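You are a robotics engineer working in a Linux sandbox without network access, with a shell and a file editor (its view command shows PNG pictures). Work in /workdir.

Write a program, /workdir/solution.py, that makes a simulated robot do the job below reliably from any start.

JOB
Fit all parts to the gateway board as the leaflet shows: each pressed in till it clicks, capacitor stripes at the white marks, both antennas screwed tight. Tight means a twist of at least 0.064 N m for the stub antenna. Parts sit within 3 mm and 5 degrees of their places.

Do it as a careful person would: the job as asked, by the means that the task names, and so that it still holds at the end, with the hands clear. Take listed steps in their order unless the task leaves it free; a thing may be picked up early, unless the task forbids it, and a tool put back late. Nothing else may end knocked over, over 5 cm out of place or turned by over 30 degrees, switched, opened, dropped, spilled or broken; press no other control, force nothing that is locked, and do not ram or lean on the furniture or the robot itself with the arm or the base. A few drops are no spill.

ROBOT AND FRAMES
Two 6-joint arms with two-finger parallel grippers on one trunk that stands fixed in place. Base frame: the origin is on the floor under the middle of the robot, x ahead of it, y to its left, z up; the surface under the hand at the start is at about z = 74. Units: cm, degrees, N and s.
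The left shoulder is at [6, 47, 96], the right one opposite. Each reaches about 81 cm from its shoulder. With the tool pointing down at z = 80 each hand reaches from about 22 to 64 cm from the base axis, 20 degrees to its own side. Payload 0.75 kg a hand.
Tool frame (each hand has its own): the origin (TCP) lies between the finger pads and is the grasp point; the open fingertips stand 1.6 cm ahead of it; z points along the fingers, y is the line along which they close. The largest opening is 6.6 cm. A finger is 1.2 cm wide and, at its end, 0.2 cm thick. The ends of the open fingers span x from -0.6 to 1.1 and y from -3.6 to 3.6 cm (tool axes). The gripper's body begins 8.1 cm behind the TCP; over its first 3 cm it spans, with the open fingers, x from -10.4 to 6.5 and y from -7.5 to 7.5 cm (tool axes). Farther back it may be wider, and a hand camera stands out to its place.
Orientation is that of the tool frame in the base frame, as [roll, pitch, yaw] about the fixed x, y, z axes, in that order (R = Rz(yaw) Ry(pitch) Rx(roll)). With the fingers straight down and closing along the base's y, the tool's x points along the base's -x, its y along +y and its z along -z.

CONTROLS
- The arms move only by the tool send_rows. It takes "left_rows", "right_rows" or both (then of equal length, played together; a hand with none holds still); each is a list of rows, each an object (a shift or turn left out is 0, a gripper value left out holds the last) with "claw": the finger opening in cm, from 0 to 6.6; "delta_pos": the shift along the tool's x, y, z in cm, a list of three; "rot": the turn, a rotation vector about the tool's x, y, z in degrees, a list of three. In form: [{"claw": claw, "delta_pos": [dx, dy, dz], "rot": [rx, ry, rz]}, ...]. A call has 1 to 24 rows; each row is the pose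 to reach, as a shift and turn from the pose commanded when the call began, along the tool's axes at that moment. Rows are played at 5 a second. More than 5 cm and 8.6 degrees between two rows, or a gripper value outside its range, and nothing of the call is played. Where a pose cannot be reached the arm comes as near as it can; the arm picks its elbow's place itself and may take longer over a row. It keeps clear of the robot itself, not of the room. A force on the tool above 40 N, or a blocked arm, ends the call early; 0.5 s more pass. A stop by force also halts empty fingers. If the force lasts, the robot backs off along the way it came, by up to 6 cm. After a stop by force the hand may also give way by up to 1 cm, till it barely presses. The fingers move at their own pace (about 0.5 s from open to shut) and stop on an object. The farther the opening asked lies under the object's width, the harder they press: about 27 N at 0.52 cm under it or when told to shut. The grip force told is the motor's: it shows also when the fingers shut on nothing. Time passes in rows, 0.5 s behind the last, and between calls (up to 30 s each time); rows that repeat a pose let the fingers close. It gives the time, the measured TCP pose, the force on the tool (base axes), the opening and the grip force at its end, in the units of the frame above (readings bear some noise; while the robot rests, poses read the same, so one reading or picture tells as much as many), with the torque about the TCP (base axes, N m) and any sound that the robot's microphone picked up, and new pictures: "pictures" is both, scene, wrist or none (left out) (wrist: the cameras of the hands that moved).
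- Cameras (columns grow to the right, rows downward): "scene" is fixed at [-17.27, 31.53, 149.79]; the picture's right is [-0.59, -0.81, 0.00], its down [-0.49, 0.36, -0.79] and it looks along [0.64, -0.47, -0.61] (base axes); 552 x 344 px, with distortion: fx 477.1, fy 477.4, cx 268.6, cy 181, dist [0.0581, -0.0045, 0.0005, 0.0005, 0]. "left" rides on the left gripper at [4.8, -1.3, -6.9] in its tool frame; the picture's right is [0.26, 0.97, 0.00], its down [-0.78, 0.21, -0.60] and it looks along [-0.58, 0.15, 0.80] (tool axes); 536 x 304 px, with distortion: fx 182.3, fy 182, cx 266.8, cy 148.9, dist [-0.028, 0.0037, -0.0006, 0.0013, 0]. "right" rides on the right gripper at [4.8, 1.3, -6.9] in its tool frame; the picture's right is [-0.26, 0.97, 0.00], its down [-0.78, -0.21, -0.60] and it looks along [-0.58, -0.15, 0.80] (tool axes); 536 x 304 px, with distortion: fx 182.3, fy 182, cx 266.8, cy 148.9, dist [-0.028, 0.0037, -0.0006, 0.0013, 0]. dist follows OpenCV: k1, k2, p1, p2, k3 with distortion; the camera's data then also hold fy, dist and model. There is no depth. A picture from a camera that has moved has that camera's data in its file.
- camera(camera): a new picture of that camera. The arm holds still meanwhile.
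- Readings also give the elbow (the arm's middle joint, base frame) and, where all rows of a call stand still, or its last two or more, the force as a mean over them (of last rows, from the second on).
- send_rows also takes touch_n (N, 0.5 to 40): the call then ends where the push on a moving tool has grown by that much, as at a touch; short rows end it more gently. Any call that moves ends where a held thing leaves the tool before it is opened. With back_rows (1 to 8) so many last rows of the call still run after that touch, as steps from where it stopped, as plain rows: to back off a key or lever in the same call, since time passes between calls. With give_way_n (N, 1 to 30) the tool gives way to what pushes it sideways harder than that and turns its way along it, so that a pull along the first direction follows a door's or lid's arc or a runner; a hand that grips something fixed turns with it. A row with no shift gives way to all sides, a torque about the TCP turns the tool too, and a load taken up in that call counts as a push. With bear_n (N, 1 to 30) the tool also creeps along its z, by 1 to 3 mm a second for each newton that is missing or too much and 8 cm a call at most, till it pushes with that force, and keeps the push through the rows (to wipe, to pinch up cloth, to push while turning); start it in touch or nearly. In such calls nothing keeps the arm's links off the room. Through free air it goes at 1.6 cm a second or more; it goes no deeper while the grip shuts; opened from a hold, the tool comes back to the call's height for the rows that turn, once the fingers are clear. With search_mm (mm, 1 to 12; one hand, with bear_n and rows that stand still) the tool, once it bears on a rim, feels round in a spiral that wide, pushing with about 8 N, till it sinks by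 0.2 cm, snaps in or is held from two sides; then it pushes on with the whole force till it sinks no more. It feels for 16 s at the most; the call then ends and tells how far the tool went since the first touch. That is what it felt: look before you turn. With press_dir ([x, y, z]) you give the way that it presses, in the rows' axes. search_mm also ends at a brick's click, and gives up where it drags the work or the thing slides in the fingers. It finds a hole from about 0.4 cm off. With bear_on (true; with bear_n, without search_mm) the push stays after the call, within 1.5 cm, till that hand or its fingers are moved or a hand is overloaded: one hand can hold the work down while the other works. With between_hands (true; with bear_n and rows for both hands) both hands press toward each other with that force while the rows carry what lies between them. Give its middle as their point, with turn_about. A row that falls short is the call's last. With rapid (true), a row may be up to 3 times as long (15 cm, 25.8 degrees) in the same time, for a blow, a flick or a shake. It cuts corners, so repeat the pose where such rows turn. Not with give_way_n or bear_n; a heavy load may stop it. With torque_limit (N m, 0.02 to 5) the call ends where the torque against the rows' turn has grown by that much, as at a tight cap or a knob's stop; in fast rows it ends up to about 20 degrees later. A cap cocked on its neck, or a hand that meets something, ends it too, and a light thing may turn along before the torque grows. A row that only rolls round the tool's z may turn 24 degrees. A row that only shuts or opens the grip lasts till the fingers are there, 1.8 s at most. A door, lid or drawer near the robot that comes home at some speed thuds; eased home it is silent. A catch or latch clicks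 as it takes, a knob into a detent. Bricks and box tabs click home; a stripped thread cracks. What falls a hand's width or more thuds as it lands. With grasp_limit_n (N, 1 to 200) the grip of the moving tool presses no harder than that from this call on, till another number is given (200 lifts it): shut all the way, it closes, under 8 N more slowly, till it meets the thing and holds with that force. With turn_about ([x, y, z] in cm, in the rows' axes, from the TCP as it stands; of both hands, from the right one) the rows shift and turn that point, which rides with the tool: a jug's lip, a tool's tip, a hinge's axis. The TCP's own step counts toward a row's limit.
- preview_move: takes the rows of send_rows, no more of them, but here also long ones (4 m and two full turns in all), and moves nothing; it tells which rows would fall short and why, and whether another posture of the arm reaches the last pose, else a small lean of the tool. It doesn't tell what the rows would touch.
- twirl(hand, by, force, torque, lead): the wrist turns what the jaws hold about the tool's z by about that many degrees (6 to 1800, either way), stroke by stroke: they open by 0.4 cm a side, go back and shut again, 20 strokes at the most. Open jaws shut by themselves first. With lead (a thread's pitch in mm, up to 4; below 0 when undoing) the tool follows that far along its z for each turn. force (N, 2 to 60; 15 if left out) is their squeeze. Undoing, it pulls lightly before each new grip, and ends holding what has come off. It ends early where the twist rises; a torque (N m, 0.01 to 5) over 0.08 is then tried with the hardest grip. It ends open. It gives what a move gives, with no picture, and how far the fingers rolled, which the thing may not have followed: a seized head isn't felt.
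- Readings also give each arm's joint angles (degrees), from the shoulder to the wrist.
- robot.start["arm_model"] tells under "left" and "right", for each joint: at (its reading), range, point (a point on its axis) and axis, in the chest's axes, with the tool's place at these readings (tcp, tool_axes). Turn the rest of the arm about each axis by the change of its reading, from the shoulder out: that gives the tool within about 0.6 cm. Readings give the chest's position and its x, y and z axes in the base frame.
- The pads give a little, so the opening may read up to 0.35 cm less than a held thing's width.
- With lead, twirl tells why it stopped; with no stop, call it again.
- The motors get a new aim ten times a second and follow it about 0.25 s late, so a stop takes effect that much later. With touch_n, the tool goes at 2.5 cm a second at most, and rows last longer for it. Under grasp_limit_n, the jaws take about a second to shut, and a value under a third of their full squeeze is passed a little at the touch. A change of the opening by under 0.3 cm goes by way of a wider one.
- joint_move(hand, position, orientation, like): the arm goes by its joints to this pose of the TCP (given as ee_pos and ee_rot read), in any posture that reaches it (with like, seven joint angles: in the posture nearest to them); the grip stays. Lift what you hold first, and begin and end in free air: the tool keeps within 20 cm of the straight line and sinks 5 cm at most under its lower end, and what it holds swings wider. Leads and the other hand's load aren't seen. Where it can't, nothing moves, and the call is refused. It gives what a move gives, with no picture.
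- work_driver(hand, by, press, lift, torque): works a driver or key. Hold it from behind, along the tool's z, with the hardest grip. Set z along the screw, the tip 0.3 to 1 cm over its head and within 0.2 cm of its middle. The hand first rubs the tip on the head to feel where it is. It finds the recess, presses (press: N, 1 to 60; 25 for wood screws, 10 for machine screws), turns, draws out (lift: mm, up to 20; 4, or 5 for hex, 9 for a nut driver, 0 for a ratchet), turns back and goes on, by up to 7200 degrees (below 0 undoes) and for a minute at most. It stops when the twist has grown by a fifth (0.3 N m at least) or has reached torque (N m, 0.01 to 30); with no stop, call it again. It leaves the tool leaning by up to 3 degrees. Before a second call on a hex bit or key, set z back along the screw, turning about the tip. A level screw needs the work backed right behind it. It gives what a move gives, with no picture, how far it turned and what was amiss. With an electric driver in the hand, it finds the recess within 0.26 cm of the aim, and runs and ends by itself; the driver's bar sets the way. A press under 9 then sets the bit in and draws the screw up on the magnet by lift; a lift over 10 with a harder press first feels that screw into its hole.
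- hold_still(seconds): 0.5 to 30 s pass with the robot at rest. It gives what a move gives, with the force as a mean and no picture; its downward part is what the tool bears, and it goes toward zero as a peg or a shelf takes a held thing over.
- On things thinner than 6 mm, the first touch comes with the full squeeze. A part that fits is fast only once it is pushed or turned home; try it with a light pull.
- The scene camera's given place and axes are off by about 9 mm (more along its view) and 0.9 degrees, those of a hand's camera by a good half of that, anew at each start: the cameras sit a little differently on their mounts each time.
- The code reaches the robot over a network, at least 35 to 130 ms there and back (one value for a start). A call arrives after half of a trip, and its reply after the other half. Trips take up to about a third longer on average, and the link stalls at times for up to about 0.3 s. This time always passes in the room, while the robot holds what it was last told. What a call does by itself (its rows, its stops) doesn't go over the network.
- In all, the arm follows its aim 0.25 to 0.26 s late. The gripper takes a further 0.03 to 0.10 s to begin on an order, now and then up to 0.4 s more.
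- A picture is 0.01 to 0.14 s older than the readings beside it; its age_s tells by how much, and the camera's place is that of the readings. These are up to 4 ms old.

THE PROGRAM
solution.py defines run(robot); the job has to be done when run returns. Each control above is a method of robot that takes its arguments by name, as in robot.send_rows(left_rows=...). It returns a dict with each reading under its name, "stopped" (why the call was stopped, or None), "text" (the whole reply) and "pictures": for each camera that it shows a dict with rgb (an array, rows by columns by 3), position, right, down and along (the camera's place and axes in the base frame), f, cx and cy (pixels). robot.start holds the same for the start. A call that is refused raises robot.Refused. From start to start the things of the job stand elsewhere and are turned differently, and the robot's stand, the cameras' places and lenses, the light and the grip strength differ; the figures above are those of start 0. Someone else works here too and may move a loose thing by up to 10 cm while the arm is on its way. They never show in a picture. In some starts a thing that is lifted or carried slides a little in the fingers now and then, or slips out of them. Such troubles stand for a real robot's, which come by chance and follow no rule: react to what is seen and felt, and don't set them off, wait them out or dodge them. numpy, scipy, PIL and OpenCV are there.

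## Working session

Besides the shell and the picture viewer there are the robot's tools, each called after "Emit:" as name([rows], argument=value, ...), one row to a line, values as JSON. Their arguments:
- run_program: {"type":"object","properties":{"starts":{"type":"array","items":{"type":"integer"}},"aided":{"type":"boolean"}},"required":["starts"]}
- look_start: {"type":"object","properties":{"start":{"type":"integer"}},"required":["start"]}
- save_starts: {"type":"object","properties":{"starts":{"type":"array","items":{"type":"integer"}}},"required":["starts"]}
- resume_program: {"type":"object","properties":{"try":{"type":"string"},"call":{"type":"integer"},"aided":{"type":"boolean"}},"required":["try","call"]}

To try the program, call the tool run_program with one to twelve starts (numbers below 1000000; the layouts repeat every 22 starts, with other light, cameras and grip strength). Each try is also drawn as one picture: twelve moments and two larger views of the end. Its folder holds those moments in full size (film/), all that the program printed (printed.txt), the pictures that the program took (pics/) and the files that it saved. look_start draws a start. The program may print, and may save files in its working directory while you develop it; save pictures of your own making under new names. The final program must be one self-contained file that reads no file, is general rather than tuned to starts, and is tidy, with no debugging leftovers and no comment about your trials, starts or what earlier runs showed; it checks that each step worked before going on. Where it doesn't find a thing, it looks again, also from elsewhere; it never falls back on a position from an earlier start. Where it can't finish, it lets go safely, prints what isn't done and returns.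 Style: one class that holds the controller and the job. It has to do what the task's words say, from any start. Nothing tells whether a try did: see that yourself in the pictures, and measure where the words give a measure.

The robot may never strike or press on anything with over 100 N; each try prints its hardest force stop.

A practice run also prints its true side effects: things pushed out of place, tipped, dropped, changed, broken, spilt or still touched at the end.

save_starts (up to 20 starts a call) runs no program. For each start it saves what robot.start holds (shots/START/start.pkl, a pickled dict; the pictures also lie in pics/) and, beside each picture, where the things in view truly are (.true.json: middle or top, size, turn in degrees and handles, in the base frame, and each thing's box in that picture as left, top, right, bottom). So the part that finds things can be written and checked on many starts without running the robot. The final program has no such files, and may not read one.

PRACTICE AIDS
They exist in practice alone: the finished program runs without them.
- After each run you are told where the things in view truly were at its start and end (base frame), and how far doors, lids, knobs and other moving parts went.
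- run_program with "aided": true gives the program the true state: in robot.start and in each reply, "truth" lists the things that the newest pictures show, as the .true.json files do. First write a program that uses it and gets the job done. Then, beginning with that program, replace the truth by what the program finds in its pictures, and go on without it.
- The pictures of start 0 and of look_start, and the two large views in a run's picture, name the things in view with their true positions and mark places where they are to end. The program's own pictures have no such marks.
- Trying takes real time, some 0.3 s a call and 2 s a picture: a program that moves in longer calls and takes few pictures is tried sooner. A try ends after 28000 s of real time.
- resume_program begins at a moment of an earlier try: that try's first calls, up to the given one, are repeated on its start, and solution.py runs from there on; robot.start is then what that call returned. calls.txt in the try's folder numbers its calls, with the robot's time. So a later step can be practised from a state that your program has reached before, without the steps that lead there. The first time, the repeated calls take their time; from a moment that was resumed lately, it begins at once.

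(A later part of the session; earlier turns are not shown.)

```bash
cd /workdir; cat src/a_geo.py src/b_model.py
```

```text
"""Fits all parts to the gateway board in the order of the leaflet. Units: cm, degrees, N, s."""
from types import SimpleNamespace as Record

import cv2
import numpy as np
from scipy.spatial import ConvexHull
from scipy.spatial.transform import Rotation

Trouble = RuntimeError

# ---------------------------------------------------------------- geometry

HANDS = ("left", "right")
EX, EY, EZ = np.eye(3)
DOWN = np.diag([-1.0, 1.0, -1.0])


CROSS = np.cross(np.eye(3), np.eye(3)[:, None]).reshape(3, 9)


def turn(vector):
    """Rotation matrices of rotation vectors in degrees."""
    v = np.radians(vector)
    angle = np.sqrt((v * v).sum(-1) + 1e-20)[..., None, None]
    k = (v @ CROSS).reshape(v.shape[:-1] + (3, 3)) / angle
    return np.eye(3) + np.sin(angle) * k + (1 - np.cos(angle)) * (k @ k)


def about(axis, degrees):
    return turn(np.asarray(degrees, float)[..., None] * axis)


def turn_vector(matrix):
    return Rotation.from_matrix(matrix.reshape(-1, 3, 3)).as_rotvec(degrees=True).reshape(matrix.shape[:-1])


def angle_of(matrix):
    return np.degrees(np.arccos(np.clip((np.trace(matrix, axis1=-2, axis2=-1) - 1) / 2, -1, 1)))


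def unit(v):
    return v / np.maximum(np.linalg.norm(v, axis=-1, keepdims=True), 1e-9)


def slant(directions):
    """By how many degrees directions lean from straight down."""
    return np.degrees(np.arccos(np.clip(-directions[..., 2], -1, 1)))


def pose(position=(0, 0, 0), rotation=np.eye(3)):
    """Homogeneous transforms; the leading axes of the arguments broadcast."""
    position, rotation = np.asarray(position, float), np.asarray(rotation, float)
    t = np.zeros(np.broadcast_shapes(position.shape[:-1], rotation.shape[:-2]) + (4, 4))
    t[..., :3, :3], t[..., :3, 3], t[..., 3, 3] = rotation, position, 1
    return t


def inverse(t):
    back = np.swapaxes(t[..., :3, :3], -1, -2)
    return pose(-(back @ t[..., :3, 3:])[..., 0], back)


def apply(t, points):
    return np.asarray(points, float) @ np.swapaxes(t[..., :3, :3], -1, -2) + (
        t[:3, 3] if t.ndim == 2 else t[..., None, :3, 3])


def nudged(t, step):
    """The pose shifted by step[:3] and turned about its own origin by step[3:], in the outer axes."""
    step = np.asarray(step, float)
    return pose(t[..., :3, 3] + step[..., :3], turn(step[..., 3:]) @ t[..., :3, :3])


def shifted(t, shift):
    return pose(t[..., :3, 3] + shift, t[..., :3, :3])


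def difference(a, b):
    """The step that nudges pose b onto pose a."""
    return np.concatenate([a[..., :3, 3] - b[..., :3, 3], turn_vector(a[..., :3, :3] @ b[..., :3, :3].swapaxes(-1, -2))], -1)


def along_lines(lines, spacing):
    """Points spread over line segments, and the segments' directions there."""
    points, directions = [], []
    for a, b in np.asarray(lines, float):
        n = max(1, round(np.linalg.norm(b - a) / spacing))
        points.append(a + np.outer((np.arange(n) + 0.5) / n, b - a))
        directions.append(np.tile(unit(b - a), (n, 1)))
    return np.concatenate(points), np.concatenate(directions)


def best_of(score, spread, rounds, count, rng):
    """Cross-entropy search about zero for the parameters with the highest score."""
    mean, cov = np.zeros(len(spread)), np.diag(np.square(spread))
    best, top = mean, -np.inf
    for _ in range(rounds):
        trial = mean + rng.standard_normal((count, len(spread))) @ np.linalg.cholesky(cov).T
        trial[0] = best
        value = score(trial)
        elite = trial[np.argsort(-value)[:max(8, count // 10)]]
        best, top = elite[0], value.max()
        cov = 0.3 * cov + 0.7 * (elite - mean).T @ (elite - mean) / len(elite)
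        mean = elite.mean(0)
    return best, top


def least_errors(errors, x, rounds=6):
    """Gauss-Newton fit; errors takes a stack of parameter sets, and large errors count less in later rounds."""
    for i in range(rounds):
        values = errors(x + 1e-4 * np.eye(len(x) + 1, len(x), -1))
        slopes = (values[1:] - values[0]) / 1e-4
        weighted = slopes / np.sqrt(1 + (i > 1) * (values[0] / 2) ** 2)
        x = x - np.linalg.solve(weighted @ slopes.T, weighted @ values[0])
    return x, values[0]


# ---------------------------------------------------------------- cameras

def project(lens, points):
    """Pixels of points given in the camera's frame."""
    fx, fy, cx, cy, k1, k2, p1, p2, k3 = lens
    depth = np.maximum(points[..., 2], 0.3)
    x, y = np.clip(points[..., 0] / depth, -3, 3), np.clip(points[..., 1] / depth, -3, 3)
    r2 = x * x + y * y
    gain = 1 + r2 * (k1 + r2 * (k2 + r2 * k3))
    return np.stack([fx * (x * gain + 2 * p1 * x * y + p2 * (r2 + 2 * x * x)) + cx,
                     fy * (y * gain + p1 * (r2 + 2 * y * y) + 2 * p2 * x * y) + cy], -1)


def sight_lines(lens, pixels):
    """Directions in the camera's frame that these pixels look along."""
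    matrix = np.array([[lens[0], 0, lens[2]], [0, lens[1], lens[3]], [0, 0, 1]])
    flat = cv2.undistortPoints(np.asarray(pixels, float).reshape(-1, 1, 2), matrix, np.array(lens[4:]))
    return np.c_[flat[:, 0], np.ones(len(flat))]


def lens_of(picture):
    return (picture["f"], picture.get("fy", picture["f"]), picture["cx"], picture["cy"],
            *picture.get("dist", (0.0,) * 5))


def sample(image, pixels):
    """The image's values at fractional pixels."""
    flat = np.asarray(pixels, np.float32).reshape(-1, 2)
    grid = np.resize(flat, (len(flat) // 1024 + 1, 1024, 2))
    values = cv2.remap(image, grid, None, cv2.INTER_LINEAR, borderMode=cv2.BORDER_REPLICATE)
    return values.reshape(-1, *image.shape[2:])[:len(flat)].reshape(*pixels.shape[:-1], *image.shape[2:])


def in_picture(image, pixels, margin=3):
    return ((pixels > margin) & (pixels < np.array(image.shape[1::-1]) - 1 - margin)).all(-1)


def line_normals(lens, points, directions):
    """Pixels of points on lines (camera frame) and the lines' normals in the picture."""
    pixels = project(lens, points)
    ahead = unit(project(lens, points + 0.01 * directions) - pixels)
    return pixels, np.stack([ahead[..., 1], -ahead[..., 0]], -1)


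def peak(response, offsets):
    """Where each row of the response is highest, to a fraction of a step, and how high."""
    i = np.clip(response.argmax(1), 1, len(offsets) - 2)
    a, b, c = (response[np.arange(len(i)), i + k] for k in (-1, 0, 1))
    inside = (b >= a) & (b >= c)
    fraction = np.clip(0.5 * (a - c) / np.minimum(a - 2 * b + c, -1e-6), -0.5, 0.5)
    return offsets[i] + fraction * (offsets[1] - offsets[0]), np.where(inside, b, 0)


def across(image, pixels, normals, offsets):
    return sample(image, pixels[:, None] + offsets[:, None] * normals[:, None])


def find_steps(image, pixels, normals, reach):
    """Offsets along the normals of the strongest rise of a one-channel image, and its size."""
    offsets = np.arange(-reach, reach + 0.01, 0.5)
    rise = across(image, pixels, normals, offsets + 1.0) - across(image, pixels, normals, offsets - 1.0)
    return peak(rise, offsets)

# ---------------------------------------------------------------- convex solids

def solid(vertices, material=None):
    """A convex body: its corners, face planes and edges with the two faces that meet there."""
    vertices = np.asarray(vertices, float)
    hull = ConvexHull(vertices)
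    same = np.abs(hull.equations[:, None] - hull.equations).max(2) < 1e-6
    first, face = np.unique(same.argmax(1), return_inverse=True)
    edges = [(*np.delete(corners, k), face[i], face[j])
             for i, corners in enumerate(hull.simplices)
             for k, j in enumerate(hull.neighbors[i]) if face[i] < face[j]]
    edges = np.array(edges)
    return Record(vertices=vertices[hull.vertices], planes=hull.equations[first], lines=vertices[edges[:, :2]],
                  sides=edges[:, 2:], triangles=vertices[hull.simplices], material=material)


def block(x, y, z, material=None):
    """A box; a single number stands for a length centred on zero."""
    x, y, z = ((-s / 2, s / 2) if np.isscalar(s) else s for s in (x, y, z))
    return solid([(a, b, c) for a in x for b in y for c in z], material)


def rod(diameter, z, material=None, at=(0, 0), sides=20):
    """An upright cylinder, or a cone if two diameters are given."""
    a = np.arange(sides) * 2 * np.pi / sides
    return solid([(at[0] + d / 2 * np.cos(t), at[1] + d / 2 * np.sin(t), h)
                  for d, h in zip(np.broadcast_to(diameter, 2), z) for t in a], material)


def entry(body, origin, rays):
    """After how many ray lengths each ray enters the body; infinite where it misses."""
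    slope = rays @ body.planes[:, :3].T
    height = body.planes[:, :3] @ origin + body.planes[:, 3]
    reach = -height / np.where(np.abs(slope) < 1e-9, 1e-9, slope)
    inward = slope < -1e-9
    enter = np.where(inward, reach, 0).max(-1)
    return np.where(enter < np.where(inward, np.inf, reach).min(-1), enter, np.inf)


def nearest_entry(bodies, origin, rays):
    """As entry, for the first of several bodies, each given with its pose."""
    nearest = np.full(rays.shape[:-1], np.inf)
    for body, place in bodies:
        back = inverse(place)
        nearest = np.minimum(nearest, entry(body, apply(back, origin), rays @ back[:3, :3].T))
    return nearest


def outline(body, eye):
    """Which of the body's edges form its outline as seen from this point."""
    facing = body.planes[:, :3] @ eye + body.planes[:, 3] > 0
    return facing[body.sides[:, 0]] != facing[body.sides[:, 1]]


# ---------------------------------------------------------------- the robot

UPPER_ARM, FOREARM, HAND_LENGTH = 30.587, 30.0, 19.975
SHOULDER = {"left": np.array([6.0, 47.0, 96.0]), "right": np.array([6.0, -47.0, 96.0])}
TOOL_AXES = np.array([[0, 0, 1.0], [0, 1, 0], [-1, 0, 0]])
JOINT_LOW = np.array([-170, -165, 14, -168, -98, -168])
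JOINT_HIGH = np.array([170, -8, 155, 168, 120, 168])
JOINT_ZERO = np.array([0, 78.78, 11.2, 0, 0, 0])
JOINT_SIGN = {"left": np.array([-1, 1, 1, -1, 1, -1]), "right": np.ones(6)}
MIRROR = np.diag([1.0, -1.0, 1.0])
CAMERA_AXES = turn([-25.68, -33.365, 100.8])
MOUNT = {"right": pose([4.8, 1.27, -6.95], CAMERA_AXES),
         "left": pose([4.8, -1.27, -6.95], MIRROR @ CAMERA_AXES @ np.diag([-1.0, 1, 1]))}
OPEN = 6.6
PARKED = np.array([0.0, -100.0, 115.0, 0.0, 75.0, 0.0])
TABLE_HEIGHT = 74.0
# How uncertain an arm is at the start: joint offsets, shift and turn of its base and of its camera.
CALIBRATION_SPREAD = (0.1, 0.4, 0.4, 3.0, 2.0, 3.0, 0.5, 0.5, 0.3, 0.35, 0.35, 0.8) + (0.55,) * 3 + (0.45,) * 3
# How far each joint trails its command: constant, by the weight it bears, by its direction of travel.
LAG_PRIOR = np.array([[0, 0, -0.25], [0, 1.4, -0.8], [0, 0.5, -0.5], [0, 0, -0.15], [0, 0, -0.15], [0, 0, -0.3]])

# The finger on the tool's +y side, with y counted from its gripping face.
FINGER_EDGES = np.array([[[0.85, 0.236, 1.48], [1.499, 1.634, -1.76]],
                         [[-2.411, 0.632, -4.75], [-0.253, 0.033, 1.17]],
                         [[0.055, 0.0, 1.52], [0.686, 0.01, 1.55]]])
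FINGER_SHAPE = (
    [(-0.1, 0, 1.55), (0.8, 0, 1.58), (0.84, 0.2, 1.58), (-0.1, 0.2, 1.55)]
    + [(x, y, -3.5) for x in (-1.96, 1.85) for y in (0.5, 2.39)],
    [(x, y, z) for x, z in ((1.85, -3.5), (2.7, -4.7), (2.95, -5.5), (2.7, -6.3), (1.8, -8.1), (-2.2, -8.1),
                            (-2.96, -6.3), (-1.96, -3.5)) for y in (0.15 - z / 10, 2.6)])
FINGERS = [(solid(np.array(shape) * [1, side, 1]), side) for side in (1, -1) for shape in FINGER_SHAPE]
BRACKET = solid([(x, y, z) for x, z in ((-2, -11.5), (-6.3, -11.5), (-10.4, -9.6), (-11.3, -12), (-2, -14))
                 for y in (-2.3, 2.3)])
RAIL = block(4.4, 15.0, (-11.5, -8.1))
PLINTH = block((-20, 18.5), 160, (0, 85))
# Where in the tool's frame the hand camera has a free sight, between the open fingers.
SIGHT = {"right": unit(np.array([-0.42, -0.11, 1])), "left": unit(np.array([-0.42, 0.11, 1]))}
# Tool orientations to choose from: a lean in any direction, and any spin about the tool's own axis.
ATTITUDES = np.array([about(EZ, heading) @ about(EY, lean) @ about(EZ, spin - heading) @ DOWN
                      for lean in (0, 12, 24, 36, 48) for heading in range(0, 360 if lean else 1, 30)
                      for spin in range(0, 360, 30)])


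def skin(body, spacing):
    """Points spread over a body's surface, its corners among them."""
    points = [body.vertices, along_lines(body.lines, spacing / 2)[0]]
    for a, b, c in body.triangles:
        n = int(2 * max(np.linalg.norm(b - a), np.linalg.norm(c - a)) / spacing) + 1
        s, t = np.mgrid[0:n + 1, 0:n + 1].reshape(2, -1) / n
        points.append((a + np.outer(s, b - a) + np.outer(t, c - a))[s + t <= 1])
    points = np.concatenate(points)
    first = np.unique(np.floor(points / spacing), axis=0, return_index=True)[1]
    return points[np.union1d(first, np.arange(len(body.vertices)))]


def finger_skin():
    fine = skin(FINGERS[0][0], 0.35)
    coarse = np.r_[skin(FINGERS[0][0], 0.8), skin(FINGERS[1][0], 1.3)]
    return np.r_[fine[fine[:, 2] > 0], coarse[coarse[:, 2] <= 0]]


FINGER_SKIN = finger_skin()
BODY_SKIN = np.r_[skin(BRACKET, 1.8), skin(RAIL, 1.8)]
CAMERA_SKIN = skin(block(1.8, 1.8, (-1.9, 0)), 1.0)


def hand_skin(mount, width):
    """Points on the hand in the tool's frame, and the room that each should keep beyond the fingertips' own."""
    finger = FINGER_SKIN + width / 2 * EY
    points = np.r_[finger, finger @ MIRROR, BODY_SKIN, apply(mount, CAMERA_SKIN)]
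    return points, np.clip(0.07 * (0.5 - points[:, 2]), 0, 0.6)


def placed(body, place):
    """A body at a pose, as an obstacle: its face planes and its bounding box."""
    normals, corners = body.planes[:, :3] @ place[:3, :3].T, apply(place, body.vertices)
    return Record(normals=normals.astype(np.float32), low=corners.min(0), high=corners.max(0),
                  heights=(body.planes[:, 3] - normals @ place[:3, 3]).astype(np.float32), body=body, place=place)


def clearance(tools, points, margins, obstacles, limit=2.0):
    """For each tool pose, the least distance (up to the limit) of the points from the table and the obstacles."""
    tools = tools.astype(np.float32)
    spots = tools[:, :3, :3] @ points.T.astype(np.float32) + tools[:, :3, 3:]
    room = np.minimum((spots[:, 2] - TABLE_HEIGHT - margins).min(1), limit)
    reach = limit + margins.max()
    low, high = spots.min(2) - reach, spots.max(2) + reach
    for obstacle in obstacles:
        close = np.nonzero((low < obstacle.high).all(1) & (high > obstacle.low).all(1))[0]
        if len(close):
            mine = spots[close]
            near = ((mine > (obstacle.low - reach).astype(np.float32)[:, None])
                    & (mine < (obstacle.high + reach).astype(np.float32)[:, None])).all(1)
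            owner, index = np.nonzero(near)
            distance = (obstacle.normals @ mine[owner, :, index].T + obstacle.heights[:, None]).max(0)
            np.minimum.at(room, close[owner], distance - margins[index])
    return room


def forward(hand, q):
    """The tool's pose at these joint angles."""
    upper = about(EZ, q[..., 0]) @ about(EY, q[..., 1])
    fore = upper @ about(EY, q[..., 2])
    wrist = fore @ about(EX, q[..., 3]) @ about(EY, q[..., 4]) @ about(EX, q[..., 5])
    tip = SHOULDER[hand] + UPPER_ARM * upper[..., 0] + FOREARM * fore[..., 0] + HAND_LENGTH * wrist[..., 0]
    return pose(tip, wrist @ TOOL_AXES)


def base_pose(hand, step):
    """The transform that shifts a whole arm and turns it about its shoulder."""
    return nudged(pose(SHOULDER[hand]), step) @ pose(-SHOULDER[hand])


def wrapped(degrees):
    return (degrees + 180) % 360 - 180


def postures(hand, tool):
    """The two sets of joint angles (wrist bent down, wrist bent up) for a tool pose; NaN beyond reach."""
    wrist = tool[..., :3, 3] - HAND_LENGTH * tool[..., :3, 2] - SHOULDER[hand]
    cosine = ((wrist ** 2).sum(-1) - UPPER_ARM ** 2 - FOREARM ** 2) / (2 * UPPER_ARM * FOREARM)
    elbow = np.arccos(np.where(np.abs(cosine) <= 1, cosine, np.nan))
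    lift = (-np.arctan2(wrist[..., 2], np.hypot(wrist[..., 0], wrist[..., 1]))
            - np.arctan2(FOREARM * np.sin(elbow), UPPER_ARM + FOREARM * cosine))
    swing = np.arctan2(wrist[..., 1], wrist[..., 0])
    fore = about(EZ, np.degrees(swing)) @ about(EY, np.degrees(lift + elbow))
    m = np.swapaxes(fore, -1, -2) @ tool[..., :3, :3] @ TOOL_AXES.T
    q = np.degrees(np.stack([swing, lift, elbow, np.arctan2(m[..., 1, 0], -m[..., 2, 0]),
                             np.arccos(np.clip(m[..., 0, 0], -1, 1)), np.arctan2(m[..., 0, 1], m[..., 0, 2])], -1))
    return np.stack([q, wrapped(q * [1, 1, 1, 1, -1, 1] + [0, 0, 0, 180, 0, 180])], -2)


def joints_near(hand, tool, like):
    """The joint angles for a tool pose that continue the given ones."""
    both = like + wrapped(postures(hand, tool) - like)
    return both[np.argmin(np.abs(both - like).sum(1))]


def joint_room(q):
    """How many degrees the joints keep from their ends and from a straight wrist; negative if unusable."""
    room = np.minimum(np.minimum(q - JOINT_LOW, JOINT_HIGH - q).min(-1), np.abs(q[..., 4]) - 10)
    return np.nan_to_num(room, nan=-90)


def lag_terms(q, direction):
    """Per joint: 1, a measure of the weight's lever on it, and its direction of travel."""
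    lift, slope = np.radians([q[1], q[1] + q[2]])
    hand = forward("right", q * [0, 1, 1, 1, 1, 1])[:3, 2]
    fore = np.cos(slope) + 0.3 * hand[0]
    roll = np.radians(q[3])
    lever = [0, 0.65 * np.cos(lift) + 0.55 * fore, fore, -hand[1] * np.cos(slope),
             hand[0] * np.cos(roll) + hand[1] * np.sin(roll) * np.sin(slope), 0]
    return np.stack([np.ones(6), lever, direction], 1)


def fingers_at(tool, width):
    return [(body, tool @ pose(side * width / 2 * EY)) for body, side in FINGERS]


# ---------------------------------------------------------------- the station
# Its frame: origin in the middle of the board's surface, x away from the robot, y to the left.

TABLE_LEVEL, TRAY_LEVEL = -2.8, -2.3
BOARD = block(17.0, 28.0, (-0.16, 0))
CARRIER = [block(18.4, 29.4, (TABLE_LEVEL, -0.02)), block(19.0, 32.0, (TABLE_LEVEL, -2.2))]
TRAYS = [block((-7.77, 10.76), y, (TABLE_LEVEL, TRAY_LEVEL)) for y in ((17.9, 45.08), (-45.08, -17.9))]
# The trays' pockets: middle, extent in x and y, height.
POCKETS = [block((x - a / 2, x + a / 2), (y - b / 2, y + b / 2), (TRAY_LEVEL, TRAY_LEVEL + h)) for x, y, a, b, h in (
    (7.6, -21.25, 2.3, 1.0, 0.9), (7.6, -28.05, 2.15, 1.1, 0.8), (1.6, -21.25, 1.55, 3.1, 1.2),
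    (1.6, -34.85, 1.75, 4.5, 1.2), (1.6, -41.65, 1.1, 3.7, 1.0), (-4.4, -21.25, 2.15, 1.1, 0.8),
    (-4.4, -41.65, 2.5, 1.85, 1.1), (7.6, 28.05, 1.75, 3.8, 1.2), (1.6, 28.05, 1.1, 3.7, 1.0),
    (1.6, 21.25, 2.5, 1.85, 1.1), (-4.4, 28.05, 2.3, 1.0, 0.9), (-4.4, 41.65, 2.5, 1.85, 1.1))]
WALLS = [block((46, 60), 200, (TABLE_LEVEL, 90)), block(200, (-80, -64), (TABLE_LEVEL, 90))]
# The leaflet's easel, in a frame at the middle of its foot.
LEAFLET = solid([(x, y, z) for x, z in ((0, 0), (15.4, 25.2), (22, 0)) for y in (-21.05, 21.05)])
# Printed frames round the sockets: x from, x to, y from, y to.
PRINTED_FRAMES = (
    (5.256, 6.631, 11.203, 12.593), (4.226, 7.243, 4.048, 7.869), (4.317, 7.133, -0.625, 2.212),
    (4.411, 7.040, -7.672, -2.636), (5.229, 6.607, -12.594, -11.190), (-1.719, 1.739, 10.570, 13.063),
    (-1.720, 1.738, 7.194, 9.685), (-1.374, 1.377, 1.494, 6.052), (-1.376, 1.374, -3.870, 0.686),
    (-1.086, 1.075, -8.625, -4.854), (-1.085, 1.072, -13.191, -9.401), (-6.796, -4.625, 10.096, 12.946),
    (-6.801, -4.624, 5.646, 9.262), (-6.795, -4.625, 0.511, 4.864), (-6.696, -4.338, -2.183, -0.990),
    (-6.698, -4.349, -4.736, -3.568), (-6.851, -4.198, -7.935, -5.941), (-6.850, -4.201, -10.496, -8.518),
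    (-6.853, -4.197, -13.079, -11.090))
# Sockets: middle, extent in x and y, height.
SOCKETS = {
    "SH1": ((5.75, 5.97), (2.45, 3.2), 0.6), "SH2": ((5.75, 0.79), (2.27, 2.27), 0.6),
    "SH3": ((5.75, -5.16), (2.06, 4.41), 0.6), "U1": ((0, 3.8), (0.6, 4.0), 1.0), "U2": ((0, -1.6), (0.6, 4.0), 1.0),
    "F1": ((-5.57, -1.6), (2.15, 0.8), 0.85), "F2": ((-5.57, -4.2), (2.15, 0.8), 0.85),
    "J1": ((-5.79, 11.6), (1.32, 2.57), 1.0), "J2": ((-5.79, 7.5), (1.32, 3.34), 1.0),
    "J3": ((-5.79, 2.7), (1.32, 4.1), 1.0), "K1": ((-5.57, -7.0), (2.35, 1.55), 1.0),
    "K2": ((-5.57, -9.6), (2.35, 1.55), 1.0), "K3": ((-5.57, -12.2), (2.35, 1.55), 1.0),
    "C1": ((0, 11.9), (1.4, 0.4), 0.05), "C2": ((0, 8.5), (1.4, 0.4), 0.05),
    "M1": ((0, -6.8), (0.85, 3.5), 0.9), "M2": ((0, -11.37), (0.85, 3.5), 0.9),
    "ANT1": ((5.93, 11.9), (1.0, 1.0), 1.2), "ANT2": ((5.93, -11.9), (1.0, 1.0), 1.2)}
FIXTURES = [block((x - a / 2, x + a / 2), (y - b / 2, y + b / 2), (0, h)) for (x, y), (a, b), h in SOCKETS.values()]


def frame_lines(x0, x1, y0, y1):
    corners = np.array([(x0, y0, 0), (x1, y0, 0), (x1, y1, 0), (x0, y1, 0)])
    return np.stack([corners, np.roll(corners, -1, 0)], 1)


PRINT_POINTS = along_lines(np.concatenate([frame_lines(*f) for f in PRINTED_FRAMES]), 0.4)
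RIM_POINTS = along_lines(frame_lines(-8.5, 8.5, -14, 14), 0.6)



def grid(xs, ys, z):
    return np.array([(x, y, z) for x in xs for y in ys], float)


def tray_rims(eye):
    """Points on the trays' top edges that stand out against the mat from this point, and their directions."""
    lines = []
    for tray in TRAYS:
        (x0, y0, _), (x1, y1, _) = tray.vertices.min(0), tray.vertices.max(0)
        side_seen = np.array([eye[1] < y0, eye[0] > x1, eye[1] > y1, eye[0] < x0])
        lines.append(frame_lines(x0, x1, y0, y1)[~side_seen] + TRAY_LEVEL * EZ)
    return along_lines(np.concatenate(lines), 1.0)
```

```bash
cd /workdir; cat src/c_see.py src/m_class.py
```

```text
# ---------------------------------------------------------------- measuring with the hand cameras

def pixel_slopes(lens, camera, points, normals):
    """How far each point's pixel moves along its normal as the point moves along the outer axes."""
    local = apply(inverse(camera), points)
    change = project(lens, local[:, None] + 0.01 * np.eye(3)) - project(lens, local)[:, None]
    return 100 * (change * normals[:, None]).sum(-1) @ camera[:3, :3].T


def step_slopes(slopes, points, pivot):
    """The same for a step of the whole body that the points belong to."""
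    return np.c_[slopes, np.radians(np.cross(points - pivot, slopes))]


def robust_step(slopes, errors, sigma, prior, offset):
    """The step that best removes the errors while keeping near the prior, and what the errors tell of it."""
    step = np.zeros(slopes.shape[1])
    for softness in (6.0, 3.0, 2.0, 2.0):
        weight = 1 / sigma ** 2 / (1 + ((errors - slopes @ step) / sigma / softness) ** 2) ** 2
        information = (slopes.T * weight) @ slopes
        step = np.linalg.solve(information + prior, slopes.T @ (weight * errors) - prior @ offset)
    return step, information, np.abs(errors - slopes @ step) < 2.5 * sigma


def joined(*finders):
    return lambda camera: [np.concatenate(column) for column in zip(*(find(camera) for find in finders))]


def fit_camera(lens, camera, start, spread, stages):
    """Refines a camera's pose; each stage finds points of known lines in the picture."""
    prior = np.diag(1 / np.square(spread))
    for find, sigma in stages:
        points, normals, errors, clear = find(camera)
        points, normals, errors = points[clear], normals[clear], errors[clear]
        slopes = -step_slopes(pixel_slopes(lens, camera, points, normals), points, camera[:3, 3])
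        step, information, good = robust_step(slopes, errors, sigma, prior, difference(camera, start))
        camera = nudged(camera, step)
    return Record(camera=camera, information=information, found=int(good.sum()), tried=len(clear))


def search_camera(lens, start, spread, shapes, widths, rng):
    """Coarse search for the camera's pose at which each set of lines encloses its marked pixels."""
    total = np.zeros(6)
    for i, width in enumerate(widths):
        images = [cv2.GaussianBlur(inside, (0, 0), 0.6 * width) for _, _, inside in shapes]

        def score(steps):
            back = inverse(nudged(start, total + steps))
            contrasts = []
            for (points, directions, _), image in zip(shapes, images):
                pixels, normals = line_normals(lens, apply(back, points), directions @ back[:, :3, :3].swapaxes(1, 2))
                contrast = sample(image, pixels - width * normals) - sample(image, pixels + width * normals)
                contrasts.append(contrast * in_picture(image, pixels))
            return np.hstack(contrasts).mean(1) - 0.002 * (((total + steps) / spread) ** 2).sum(1)

        total = total + best_of(score, np.array(spread) / (1 + 1.5 * i), 8, 300, rng)[0]
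    return nudged(start, total)


def measure_mount(view, start, rng):
    """The camera's pose on the hand, from the outlines of the open fingers."""
    points, directions = along_lines(FINGER_EDGES, 0.25)
    points = points + view.width / 2 * EY
    points, directions = np.r_[points, points @ MIRROR], np.r_[directions, -directions @ MIRROR]
    light = view.rgb.max(2)
    spread = (0.6, 0.6, 0.6, 0.5, 0.5, 0.5)

    def finder(reach):
        def find(camera):
            back = inverse(camera)
            pixels, normals = line_normals(view.lens, apply(back, points), directions @ back[:3, :3].T)
            errors, rise = find_steps(light, pixels, normals, reach)
            dark = sample(light, pixels + (errors - 2.5)[:, None] * normals) < 125
            return points, normals, errors, (rise > 35) & dark & in_picture(light, pixels, 6)
        return find

    guess = search_camera(view.lens, start, spread, [(points, directions, np.clip((130 - light) / 50, 0, 1))],
                          (7, 2.5), rng)
    fit = fit_camera(view.lens, guess, start, spread, [(finder(r), r / 10) for r in (8, 5, 3, 2)])
    return fit if fit.found > 0.65 * fit.tried else None


def greenness(rgb):
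    """1 where a pixel has the board's green, 0 where it is not green at all."""
    return np.clip(((rgb[..., 1] - np.maximum(rgb[..., 0], rgb[..., 2])) / (rgb[..., 1] + 20) - 0.03) / 0.15, 0, 1)


def pinkness(rgb):
    return np.clip(((np.minimum(rgb[..., 0], 1.15 * rgb[..., 2]) - rgb[..., 1]) / (rgb[..., 0] + 20) + 0.06) / 0.16, 0, 1)


def blueness(rgb):
    return np.clip(((rgb[..., 2] - rgb[..., 0]) / (rgb[..., 2] + 20) - 0.08) / 0.15, 0, 1)


def balance(mat):
    """The gains that give the mat its usual colour."""
    return (np.array([125.0, 165.0, 200.0]) / mat).astype(np.float32)


def find_pattern(view, start, spread, pattern, rng):
    """The level pose near the start at which each group of points falls on its colour."""
    maps = [cv2.GaussianBlur(colour(view.rgb), (0, 0), 1.0) for _, colour, _ in pattern]

    def places(steps):
        return nudged(start, np.insert(steps, [2, 2, 2], 0, axis=-1))

    def score(steps):
        local = inverse(view.camera) @ places(steps)
        total = -0.003 * ((steps / spread) ** 2).sum(1)
        for image, (points, _, weight) in zip(maps, pattern):
            pixels = project(view.lens, apply(local, points))
            total += weight * np.where(in_picture(image, pixels), sample(image, pixels), 0.3).mean(1)
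        return total

    step, value = best_of(score, np.array(spread, float), 12, 500, rng)
    return places(step), value


def find_station(view, rng):
    """Roughly where the green board lies between its two pink trays."""
    sides = np.array([[-1], [1]])
    trays = grid(np.linspace(-7, 10, 6), (sides * np.linspace(18.6, 44.7, 7)).ravel(), TRAY_LEVEL)
    board = grid(np.linspace(-8, 8, 6), np.linspace(-13.5, 13.5, 7), 0)
    pattern = [(trays, pinkness, 0.7), (board, greenness, 0.3)]
    return find_pattern(view, pose([50, -20, TABLE_HEIGHT - TABLE_LEVEL]), (8, 18, 4), pattern, rng)


def find_leaflet(view, station, rng):
    """Where the leaflet's foot cuts the blue mat off."""
    heights = np.array([1.0, 3.0, 5.0])[:, None] * unit(np.array([15.4, 0, 25.2]))
    sheet = np.concatenate([heights + y * EY for y in (-20.2, 20.2)] + [heights[0] + grid([0], range(-18, 19, 4), 0)])
    mat = np.concatenate([heights + y * EY for y in (-22, 22)] + [grid([-0.9], range(-18, 19, 4), 0)])
    pattern = [(mat, blueness, 1.0), (sheet, blueness, -1.0)]
    return find_pattern(view, station @ pose([20, 0, TABLE_LEVEL]), (3, 9, 4), pattern, rng)


def measure_board(view, start, spread, blockers, rng):
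    """The camera's pose in the station's frame, from the board's rim and the frames printed on it."""
    green, pink = greenness(view.rgb), pinkness(view.rgb)
    white = cv2.GaussianBlur(np.log(view.rgb.sum(2) + 60), (0, 0), 0.5)

    def visible(camera, lines, bodies, margin):
        back = inverse(camera)
        local = apply(back, lines[0])
        pixels, normals = line_normals(view.lens, local, lines[1] @ back[:3, :3].T)
        keep = in_picture(green, pixels, 5) & (local[:, 2] > 2)
        keep &= sample(view.finger_distance, pixels) > margin + 1
        points, pixels, normals = lines[0][keep], pixels[keep], normals[keep]
        for side in (-1, 1):
            rays = sight_lines(view.lens, np.r_[pixels + 2 * side * normals, [[0, 0]]])[:-1] @ camera[:3, :3].T
            keep = np.isinf(nearest_entry(bodies, camera[:3, 3], rays))
            points, pixels, normals = points[keep], pixels[keep], normals[keep]
        return points, pixels, normals

    def rim(image, lines, reach):
        def find(camera):
            points, pixels, normals = visible(camera, lines, blockers, reach / 2)
            errors, rise = find_steps(image, pixels, normals, reach)
            return points, normals, errors, rise > 0.25
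        return find

    def frames(reach):
        def find(camera):
            points, pixels, normals = visible(camera, PRINT_POINTS, blockers, 2)
            offsets = np.arange(-reach, reach + 0.01, 0.5)
            middle, left, right = (across(white, pixels, normals, offsets + k) for k in (0, -1.7, 1.7))
            errors, ridge = peak(middle - (left + right) / 2 - 0.3 * np.abs(left - right), offsets)
            return points, normals, errors, ridge > 0.03
        return find

    camera, stages = start, [(frames(2.5), 0.5), (frames(2), 0.3), (frames(1.5), 0.25)]
    if spread[0] > 0.2:
        rims = [(green, RIM_POINTS), (pink, tray_rims(start[:3, 3]))]
        shapes = [(points, -directions, np.where(view.finger_distance > 0, image, 0.5).astype(np.float32))
                  for image, (points, directions) in rims]
        camera = search_camera(view.lens, start, spread, shapes, (10, 3) if spread[0] > 0.5 else (3,), rng)
        stages = [(joined(*(rim(*r, reach) for r in rims)), reach / 6) for reach in (6, 3)] + [
            (joined(frames(reach), rim(*rims[1], 2.5)), sigma) for reach, sigma in ((3, 0.7), (2, 0.4), (1.5, 0.3))]
    return fit_camera(view.lens, camera, start, spread, stages)


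def finger_distance(lens, shape, mount, width):
    """For each pixel, how many pixels it lies from the fingers."""
    v, u = np.mgrid[0:shape[0]:2, 0:shape[1]:2]
    rays = sight_lines(lens, np.stack([u, v], -1) + 0.5) @ mount[:3, :3].T
    free = np.isinf(nearest_entry(fingers_at(np.eye(4), width), mount[:3, 3], rays)).reshape(u.shape)
    distance = cv2.distanceTransform(free.astype(np.uint8), cv2.DIST_L2, 5)
    return cv2.resize(np.maximum(2 * distance - 1, 0), shape[1::-1])


def shows(view, points, margin):
    """Which points lie in the picture, that many pixels from its border and from the fingers."""
    local = apply(inverse(view.camera), points)
    pixels = project(view.lens, local)
    return (local[..., 2] > 1) & in_picture(view.rgb, pixels, margin) & (sample(view.finger_distance, pixels) > margin)


def weight_root(information, floor):
    """The matrix that weighs a measured pose, allowing for a least uncertainty."""
    covariance = np.linalg.inv(information + 1e-6 * np.eye(6)) + np.diag(np.square(floor))
    return np.linalg.cholesky(np.linalg.inv(covariance)).T

# ---------------------------------------------------------------- the controller and the job

class GatewayAssembler:
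    """Drives both arms, keeps a calibrated picture of the bench and fits the parts one by one."""

    def __init__(self, robot):
        self.robot = robot
        self.rng = np.random.default_rng(0)
        self.arms = {hand: Record(command=None, claw=OPEN, offsets=np.zeros(6), base=np.eye(4), mount=MOUNT[hand],
                                  mount_fits=[], board_fits=[], lag_data=[], lag=LAG_PRIOR.copy(), masks={}, held=None)
                     for hand in HANDS}
        self.station = self.leaflet = None
        self.calibration = np.zeros(36)
        self.take(robot.start)
        for hand, arm in self.arms.items():
            arm.command = arm.reading

    # ------------------------------------------------------------ readings and motion

    def take(self, reply):
        """Notes the readings of a reply."""
        self.reply = reply
        for hand, arm in self.arms.items():
            axes = Rotation.from_euler("xyz", reply[hand + "_ee_rot"], degrees=True).as_matrix()
            arm.reading = pose(reply[hand + "_ee_pos"], axes)
            coarse = np.delete(reply[hand + "_joint angles"], 2) * JOINT_SIGN[hand] - JOINT_ZERO
            exact = joints_near(hand, arm.reading, coarse)
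            arm.q = exact if np.abs(exact - coarse).max() < 1.5 else coarse
            arm.width = reply[hand + "_grip_width"]
            arm.force = np.array(reply.get(hand + "_mean force") or reply[hand + "_wrist_force"], float)
        return reply

    def tool_at(self, hand, q):
        arm = self.arms[hand]
        return arm.base @ forward(hand, q + arm.offsets)

    def tool(self, hand):
        """Where the tool truly is."""
        return self.tool_at(hand, self.arms[hand].q)

    def joints_for(self, hand, tool, like):
        """The joint readings at which the tool truly has this pose."""
        arm = self.arms[hand]
        return joints_near(hand, inverse(arm.base) @ tool, like + arm.offsets) - arm.offsets

    def aim_for(self, hand, q, travel):
        """The joint command that comes to rest at q after this travel, against weight and friction."""
        return q - (self.arms[hand].lag * lag_terms(q, np.clip(travel / 0.15, -1, 1))).sum(1)

    def learn_lag(self, hand, aim, travel):
        """Refits the model of how far each joint trails its command."""
        arm = self.arms[hand]
        arm.lag_data.append((lag_terms(arm.q, np.sign(travel)), arm.q - aim, np.abs(travel) > 0.4))
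        terms, lags, moved = (np.array(column) for column in zip(*arm.lag_data[-60:]))
        for j in range(6):
            use = moved[:, j] & (np.abs(lags[:, j] - terms[:, j] @ LAG_PRIOR[j]) < 1.5)
            a, b = terms[use, j], lags[use, j]
            arm.lag[j] += np.linalg.solve(a.T @ a + 0.7 * np.eye(3),
                                          a.T @ (b - a @ arm.lag[j]) + 0.7 * (LAG_PRIOR[j] - arm.lag[j]))

    def send(self, hand, commands, claw=None, **options):
        """Plays commanded poses as rows, with more rows between where the steps are too long."""
        arm = self.arms[hand]
        if claw is not None:
            arm.claw = float(np.clip(claw, 0, OPEN))
        poses = [arm.command]
        for command in commands:
            start, step = poses[-1], difference(command, poses[-1])
            count = int(max(np.linalg.norm(step[:3]) / 4.5, np.linalg.norm(step[3:]) / 8)) + 1
            poses += [nudged(start, step * (i + 1) / count) for i in range(count)]
        for first in range(1, len(poses), 24):
            steps = inverse(arm.command) @ np.array(poses[first:first + 24])
            rows = [{"claw": arm.claw, "delta_pos": s[:3, 3].tolist(), "rot": turn_vector(s[:3, :3]).tolist()}
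                    for s in steps]
            reply = self.take(self.robot.send_rows(**{hand + "_rows": rows}, **options))
            if reply["stopped"]:
                arm.command = arm.reading
                break
            arm.command = arm.command @ steps[-1]
        return reply

    def follow(self, hand, path, free=True, **options):
        """Moves through joint readings, each commanded so that the arm comes to rest on it."""
        aims, travel = [], np.zeros(6)
        for before, q in zip([self.arms[hand].q, *path], path):
            travel = np.where(travel * (q - before) > 0, travel, 0) + q - before
            aims.append(self.aim_for(hand, q, travel))
        reply = self.send(hand, forward(hand, np.array(aims)), **options)
        if free and not reply["stopped"]:
            self.learn_lag(hand, aims[-1], travel)
        return reply

    def straight_path(self, hand, q, goal, stride):
        """Joint readings along a straight line from q to a true pose, or None if the arm cannot follow it."""
        start = self.tool_at(hand, q)
        step = difference(goal, start)
        count = int(np.ceil(max(np.linalg.norm(step[:3]) / stride, np.linalg.norm(step[3:]) / 5.5, 0.01)))
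        path = [q]
        for i in range(1, count + 1):
            path.append(self.joints_for(hand, nudged(start, step * i / count), path[-1]))
        path = np.array(path)
        if np.isnan(path).any() or np.abs(np.diff(path, axis=0)).max() > 20 or joint_room(path[1:]).min() < -5:
            return None
        return path[1:]

    def glide(self, hand, goal, stride=2.5, **options):
        """Moves the tool in a straight line to a true pose."""
        path = self.straight_path(hand, self.arms[hand].q, goal, stride)
        if path is None:
            raise Trouble("the %s hand cannot go straight to its goal" % hand)
        return self.follow(hand, path, **options)

    def swing(self, hand, q):
        """Goes by the joints to these joint readings."""
        arm = self.arms[hand]
        travel = q - arm.q
        aim = self.aim_for(hand, q, travel)
        command = forward(hand, aim)
        angles = Rotation.from_matrix(command[:3, :3]).as_euler("xyz", degrees=True)
        like = np.insert((aim + JOINT_ZERO) * JOINT_SIGN[hand], 2, 0.0)
        reply = self.take(self.robot.joint_move(hand=hand, position=command[:3, 3].tolist(),
                                                orientation=angles.tolist(), like=like.tolist()))
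        arm.command = arm.reading if reply["stopped"] else command
        if reply["stopped"]:
            raise Trouble("the %s arm was stopped on its way" % hand)
        self.learn_lag(hand, aim, travel)

    def obstacles(self, without=None):
        """Everything that the hands must keep clear of."""
        things = [placed(PLINTH, np.eye(4)), placed(LEAFLET, self.leaflet)]
        things += [placed(body, self.station) for body in CARRIER + TRAYS + POCKETS + FIXTURES + WALLS]
        return things + self.part_obstacles(without)

    def hand_points(self, hand, width=None):
        arm = self.arms[hand]
        return hand_skin(arm.mount, arm.width if width is None else width)

    def posture(self, hand, tools):
        """The joint readings best suited for true tool poses, and the room that they leave the joints."""
        arm = self.arms[hand]
        both = postures(hand, inverse(arm.base) @ tools) - arm.offsets
        room = joint_room(both)
        merit = np.where(room < 0, -999, np.minimum(room, 15) - 0.1 * np.abs(np.nan_to_num(both[..., 3])))
        best = merit.argmax(-1)[..., None]
        return np.take_along_axis(both, best[..., None], -2)[..., 0, :], np.take_along_axis(room, best, -1)[..., 0]

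    def rise(self, hand, q, height):
        """Joint readings on the way up from q until the tool is at this height: straight, or by the shoulder."""
        tool = self.tool_at(hand, q)
        climb = height - tool[2, 3]
        if climb < 0.3:
            return np.array([q])
        path = self.straight_path(hand, q, shifted(tool, climb * EZ), 3.0)
        if path is None:
            lever = np.linalg.norm((tool[:3, 3] - SHOULDER[hand])[:2])
            path = q - np.outer(np.linspace(0, np.degrees(climb / lever), int(climb / 3) + 2)[1:], np.eye(6)[1])
        return np.r_[[q], path]

    def travel(self, hand, q):
        """Goes to joint readings, rising first and coming down last as far as the things between demand."""
        arm = self.arms[hand]
        points, obstacles = self.hand_points(hand), self.obstacles()
        for height in TABLE_HEIGHT + np.array([0, 8, 11, 14, 17, 20, 24, 28, 34]):
            up, down = self.rise(hand, arm.q, height), self.rise(hand, q, height)[::-1]
            between = np.linspace(up[-1], down[0], int(np.abs(down[0] - up[-1]).max() / 3) + 2)
            tools = self.tool_at(hand, between)
            ends = np.minimum(*(np.abs(between - between[i]).max(1) for i in (0, -1)))
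            if (clearance(tools[::4], *points, obstacles, 1.0).min() >= 1.0
                    and (clearance(tools, *points, obstacles, 2.5) >= np.minimum(1.0 + ends / 8, 2.5)).all()):
                break
        else:
            raise Trouble("no free way for the %s hand" % hand)
        if len(up) > 1:
            self.follow(hand, up[1:])
        self.swing(hand, down[0])
        if len(down) > 1:
            self.follow(hand, down[1:])

    def park(self, hand):
        """Takes an arm out of the other one's way."""
        if np.abs(self.arms[hand].q - PARKED).max() > 3:
            self.travel(hand, PARKED)

    def use(self, hand):
        self.park(HANDS[hand == "left"])

    def grip(self, hand, claw, **options):
        return self.send(hand, [self.arms[hand].command], claw, **options)

    # ------------------------------------------------------------ pictures and calibration

    def view_of(self, hand):
        """The hand camera's picture in the last reply."""
        arm, picture = self.arms[hand], self.reply["pictures"][hand]
        view = Record(hand=hand, rgb=picture["rgb"].astype(np.float32), lens=lens_of(picture), q=arm.q.copy(),
                      width=arm.width)
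        self.place_view(view)
        return view

    def place_view(self, view):
        """Gives a view its camera pose and finger mask by the present calibration."""
        arm = self.arms[view.hand]
        view.tool = self.tool_at(view.hand, view.q)
        view.camera = view.tool @ arm.mount
        key = (round(view.width, 1), len(arm.mount_fits))
        if key not in arm.masks:
            arm.masks[key] = finger_distance(view.lens, view.rgb.shape, arm.mount, key[0])
        view.finger_distance = arm.masks[key]

    def look(self, hand, claw=None):
        self.grip(hand, claw, pictures="wrist")
        return self.view_of(hand)

    def viewpoint(self, hands, target, distances, dislike, ignore=None):
        """The hand and joint readings that best show a point; dislike rates sight lines and joint readings."""
        options = []
        for hand in hands:
            arm = self.arms[hand]
            for rank, distance in enumerate(distances):
                tools = pose(target - ATTITUDES @ (arm.mount[:3, 3] + distance * SIGHT[hand]), ATTITUDES)
                q, room = self.posture(hand, tools)
                tools, q, room = tools[room > 0], q[room > 0], room[room > 0]
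                cost = (dislike(tools[:, :3, :3] @ SIGHT[hand], q) + 8 * rank + 0.04 * np.abs(q - arm.q).sum(1)
                        + np.maximum(8 - room, 0))
                options += zip(cost, [hand] * len(q), q, tools)
        options.sort(key=lambda option: option[0])
        obstacles = self.obstacles()
        screens = [(o.body, o.place) for o in self.obstacles(ignore) if np.linalg.norm(
            np.clip(target, o.low, o.high) - target) < 8]
        for _, hand, q, tool in options[:250]:
            eye = (tool @ self.arms[hand].mount)[:3, 3]
            if (clearance(tool[None], *self.hand_points(hand, OPEN), obstacles, 1.2)[0] >= 1.2
                    and nearest_entry(screens, eye, (target - eye)[None])[0] > 0.97):
                return hand, q
        raise Trouble("no hand can look there")

    def look_from(self, hand, q):
        self.use(hand)
        self.travel(hand, q)
        return self.look(hand, OPEN)

    def scene_view(self):
        picture = self.robot.camera(camera="scene")["pictures"]["scene"]
        axes = np.c_[picture["right"], picture["down"], picture["along"]]
        return Record(rgb=picture["rgb"].astype(np.float32), lens=lens_of(picture),
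                      camera=pose(picture["position"], axes))

    def locate_station(self):
        """Finds the board, its trays and the leaflet roughly, with the arms out of the way."""
        for hand in HANDS:
            self.swing(hand, PARKED)
        view = self.scene_view()
        self.station, value = max((find_station(view, self.rng) for _ in range(2)), key=lambda found: found[1])
        if value < 0.55:
            raise Trouble("the board is not in sight")
        mat = apply(inverse(view.camera) @ self.station, grid((-12, 13), range(-44, 45, 4), TABLE_LEVEL))
        view.rgb *= balance(np.median(sample(view.rgb, project(view.lens, mat)), 0))
        self.leaflet = max((find_leaflet(view, self.station, self.rng) for _ in range(2)), key=lambda f: f[1])[0]

    def calibrate_arm(self, hand, targets):
        """Looks at the station in many postures of the wrist, and fits the arm's model to what it sees."""
        arm = self.arms[hand]
        tried = [np.full(6, 999.0)]

        def dislike(sights, q):
            apart = np.linalg.norm((q[:, None] - tried) * [1, 1, 1, 1, 1, 0.4], axis=2).min(1)
            return np.maximum(slant(sights) - (40 if arm.board_fits else 20), 0) - 0.5 * np.minimum(apart, 80)

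        for target in targets:
            known = len(arm.board_fits)
            distances = (17, 21, 25, 30, 36) if known > 1 else (26, 31, 36)
            _, q = self.viewpoint([hand], apply(self.station, target), distances, dislike)
            tried.append(q)
            view = self.look_from(hand, q)
            if len(arm.mount_fits) < 2:
                self.learn_mount(view)
            spread = (2, 2, 1, 3, 3, 4) if known == 0 else (1, 1, 0.7, 2, 2, 2.5) if known < 3 else (0.3,) * 3 + (0.7,) * 3
            self.learn_board(view, spread)
        if len(arm.board_fits) < 3 or not arm.mount_fits:
            raise Trouble("the %s arm could not be calibrated" % hand)

    def sweep(self, spots, distance):
        """Takes pictures from this distance until all these spots of the bench have been seen."""
        views = []
        spots = spots[np.argsort(spots[:, 1] + 0.3 * spots[:, 0])]
        while len(spots):
            near = np.linalg.norm((spots - spots[0]) * [1, 0.6, 1], axis=1) < 0.55 * distance
            spin = self.rng.uniform(0, 6, 2)

            def dislike(sights, q):
                return 0.6 * np.abs(slant(sights) - 20) + sights[:, :2] @ spin

            try:
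                aim = self.viewpoint(HANDS, spots[near].mean(0), distance + np.array([0, 4, 8]), dislike)
            except Trouble:
                spots = spots[~near]
                continue
            view = self.look_from(*aim)
            views.append(view)
            rays = spots - view.camera[:3, 3]
            covered = shows(view, spots, 6) & (slant(unit(rays)) < 52) & (np.linalg.norm(rays, axis=1) < 1.5 * distance)
            spots = spots[~covered] if covered[near].any() else spots[~near]
        return views

    def bench_spots(self):
        """A grid over the part of the bench where loose things can lie."""
        local = grid(np.arange(-30, 25, 3), np.arange(-57, 58, 3), TABLE_LEVEL + 1)
        spots = apply(self.station, local[(np.abs(local[:, :2]) > (8, 13)).any(1)])
        behind = apply(inverse(self.leaflet), spots)
        return spots[(spots[:, 0] > 21) & ((behind[:, 0] < -1) | (np.abs(behind[:, 1]) > 23))]

    def learn_mount(self, view):
        """Uses the fingers' outlines in a picture for the calibration."""
        arm = self.arms[view.hand]
        fit = measure_mount(view, MOUNT[view.hand], self.rng)
        if fit:
            arm.mount_fits.append(Record(camera=fit.camera, weight=weight_root(fit.information, (0.1,) * 3 + (0.2,) * 3)))
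            self.calibrate()
        return fit

    def learn_board(self, view, spread):
        """Uses the board's print in a picture for the calibration; tells whether it was recognised."""
        self.place_view(view)
        back = inverse(self.station)
        fit = measure_board(view, back @ view.camera, spread, self.board_blockers(view), self.rng)
        if fit.found < 50 or fit.found < 0.6 * fit.tried:
            return False
        self.arms[view.hand].board_fits.append(
            Record(q=view.q, camera=fit.camera, weight=weight_root(fit.information, (0.03,) * 3 + (0.08,) * 3)))
        self.calibrate()
        self.place_view(view)
        return True

    def board_blockers(self, view):
        return [(body, np.eye(4)) for body in FIXTURES]

    def calibrate(self):
        """Fits the station's place and each arm's joint offsets, base and camera mount to all measurements."""
        def unpack(x):
            station = nudged(self.station, np.insert(x[..., :3], [2, 2, 2], 0, axis=-1))
            return station, {hand: (p[..., :6], base_pose(hand, p[..., 6:12]), nudged(MOUNT[hand], p[..., 12:]))
                             for hand, p in zip(HANDS, (x[..., 3:21], x[..., 21:]))}

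        def errors(x):
            station, arms = unpack(x)
            parts = [x[:, :3] / 30, x[:, 3:] / np.tile(CALIBRATION_SPREAD, 2)]
            for hand, (offsets, base, mount) in arms.items():
                parts += [difference(mount, fit.camera) @ fit.weight.T for fit in self.arms[hand].mount_fits]
                parts += [difference(inverse(station) @ base @ forward(hand, fit.q + offsets) @ mount, fit.camera)
                          @ fit.weight.T for fit in self.arms[hand].board_fits]
            return np.hstack(parts)

        x, self.misfit = least_errors(errors, np.r_[np.zeros(3), self.calibration], 5)
        station, arms = unpack(x)
        self.leaflet = station @ inverse(self.station) @ self.leaflet
        self.station, self.calibration = station, x[3:]
        for hand, arm in self.arms.items():
            arm.offsets, arm.base, arm.mount = arms[hand]
```

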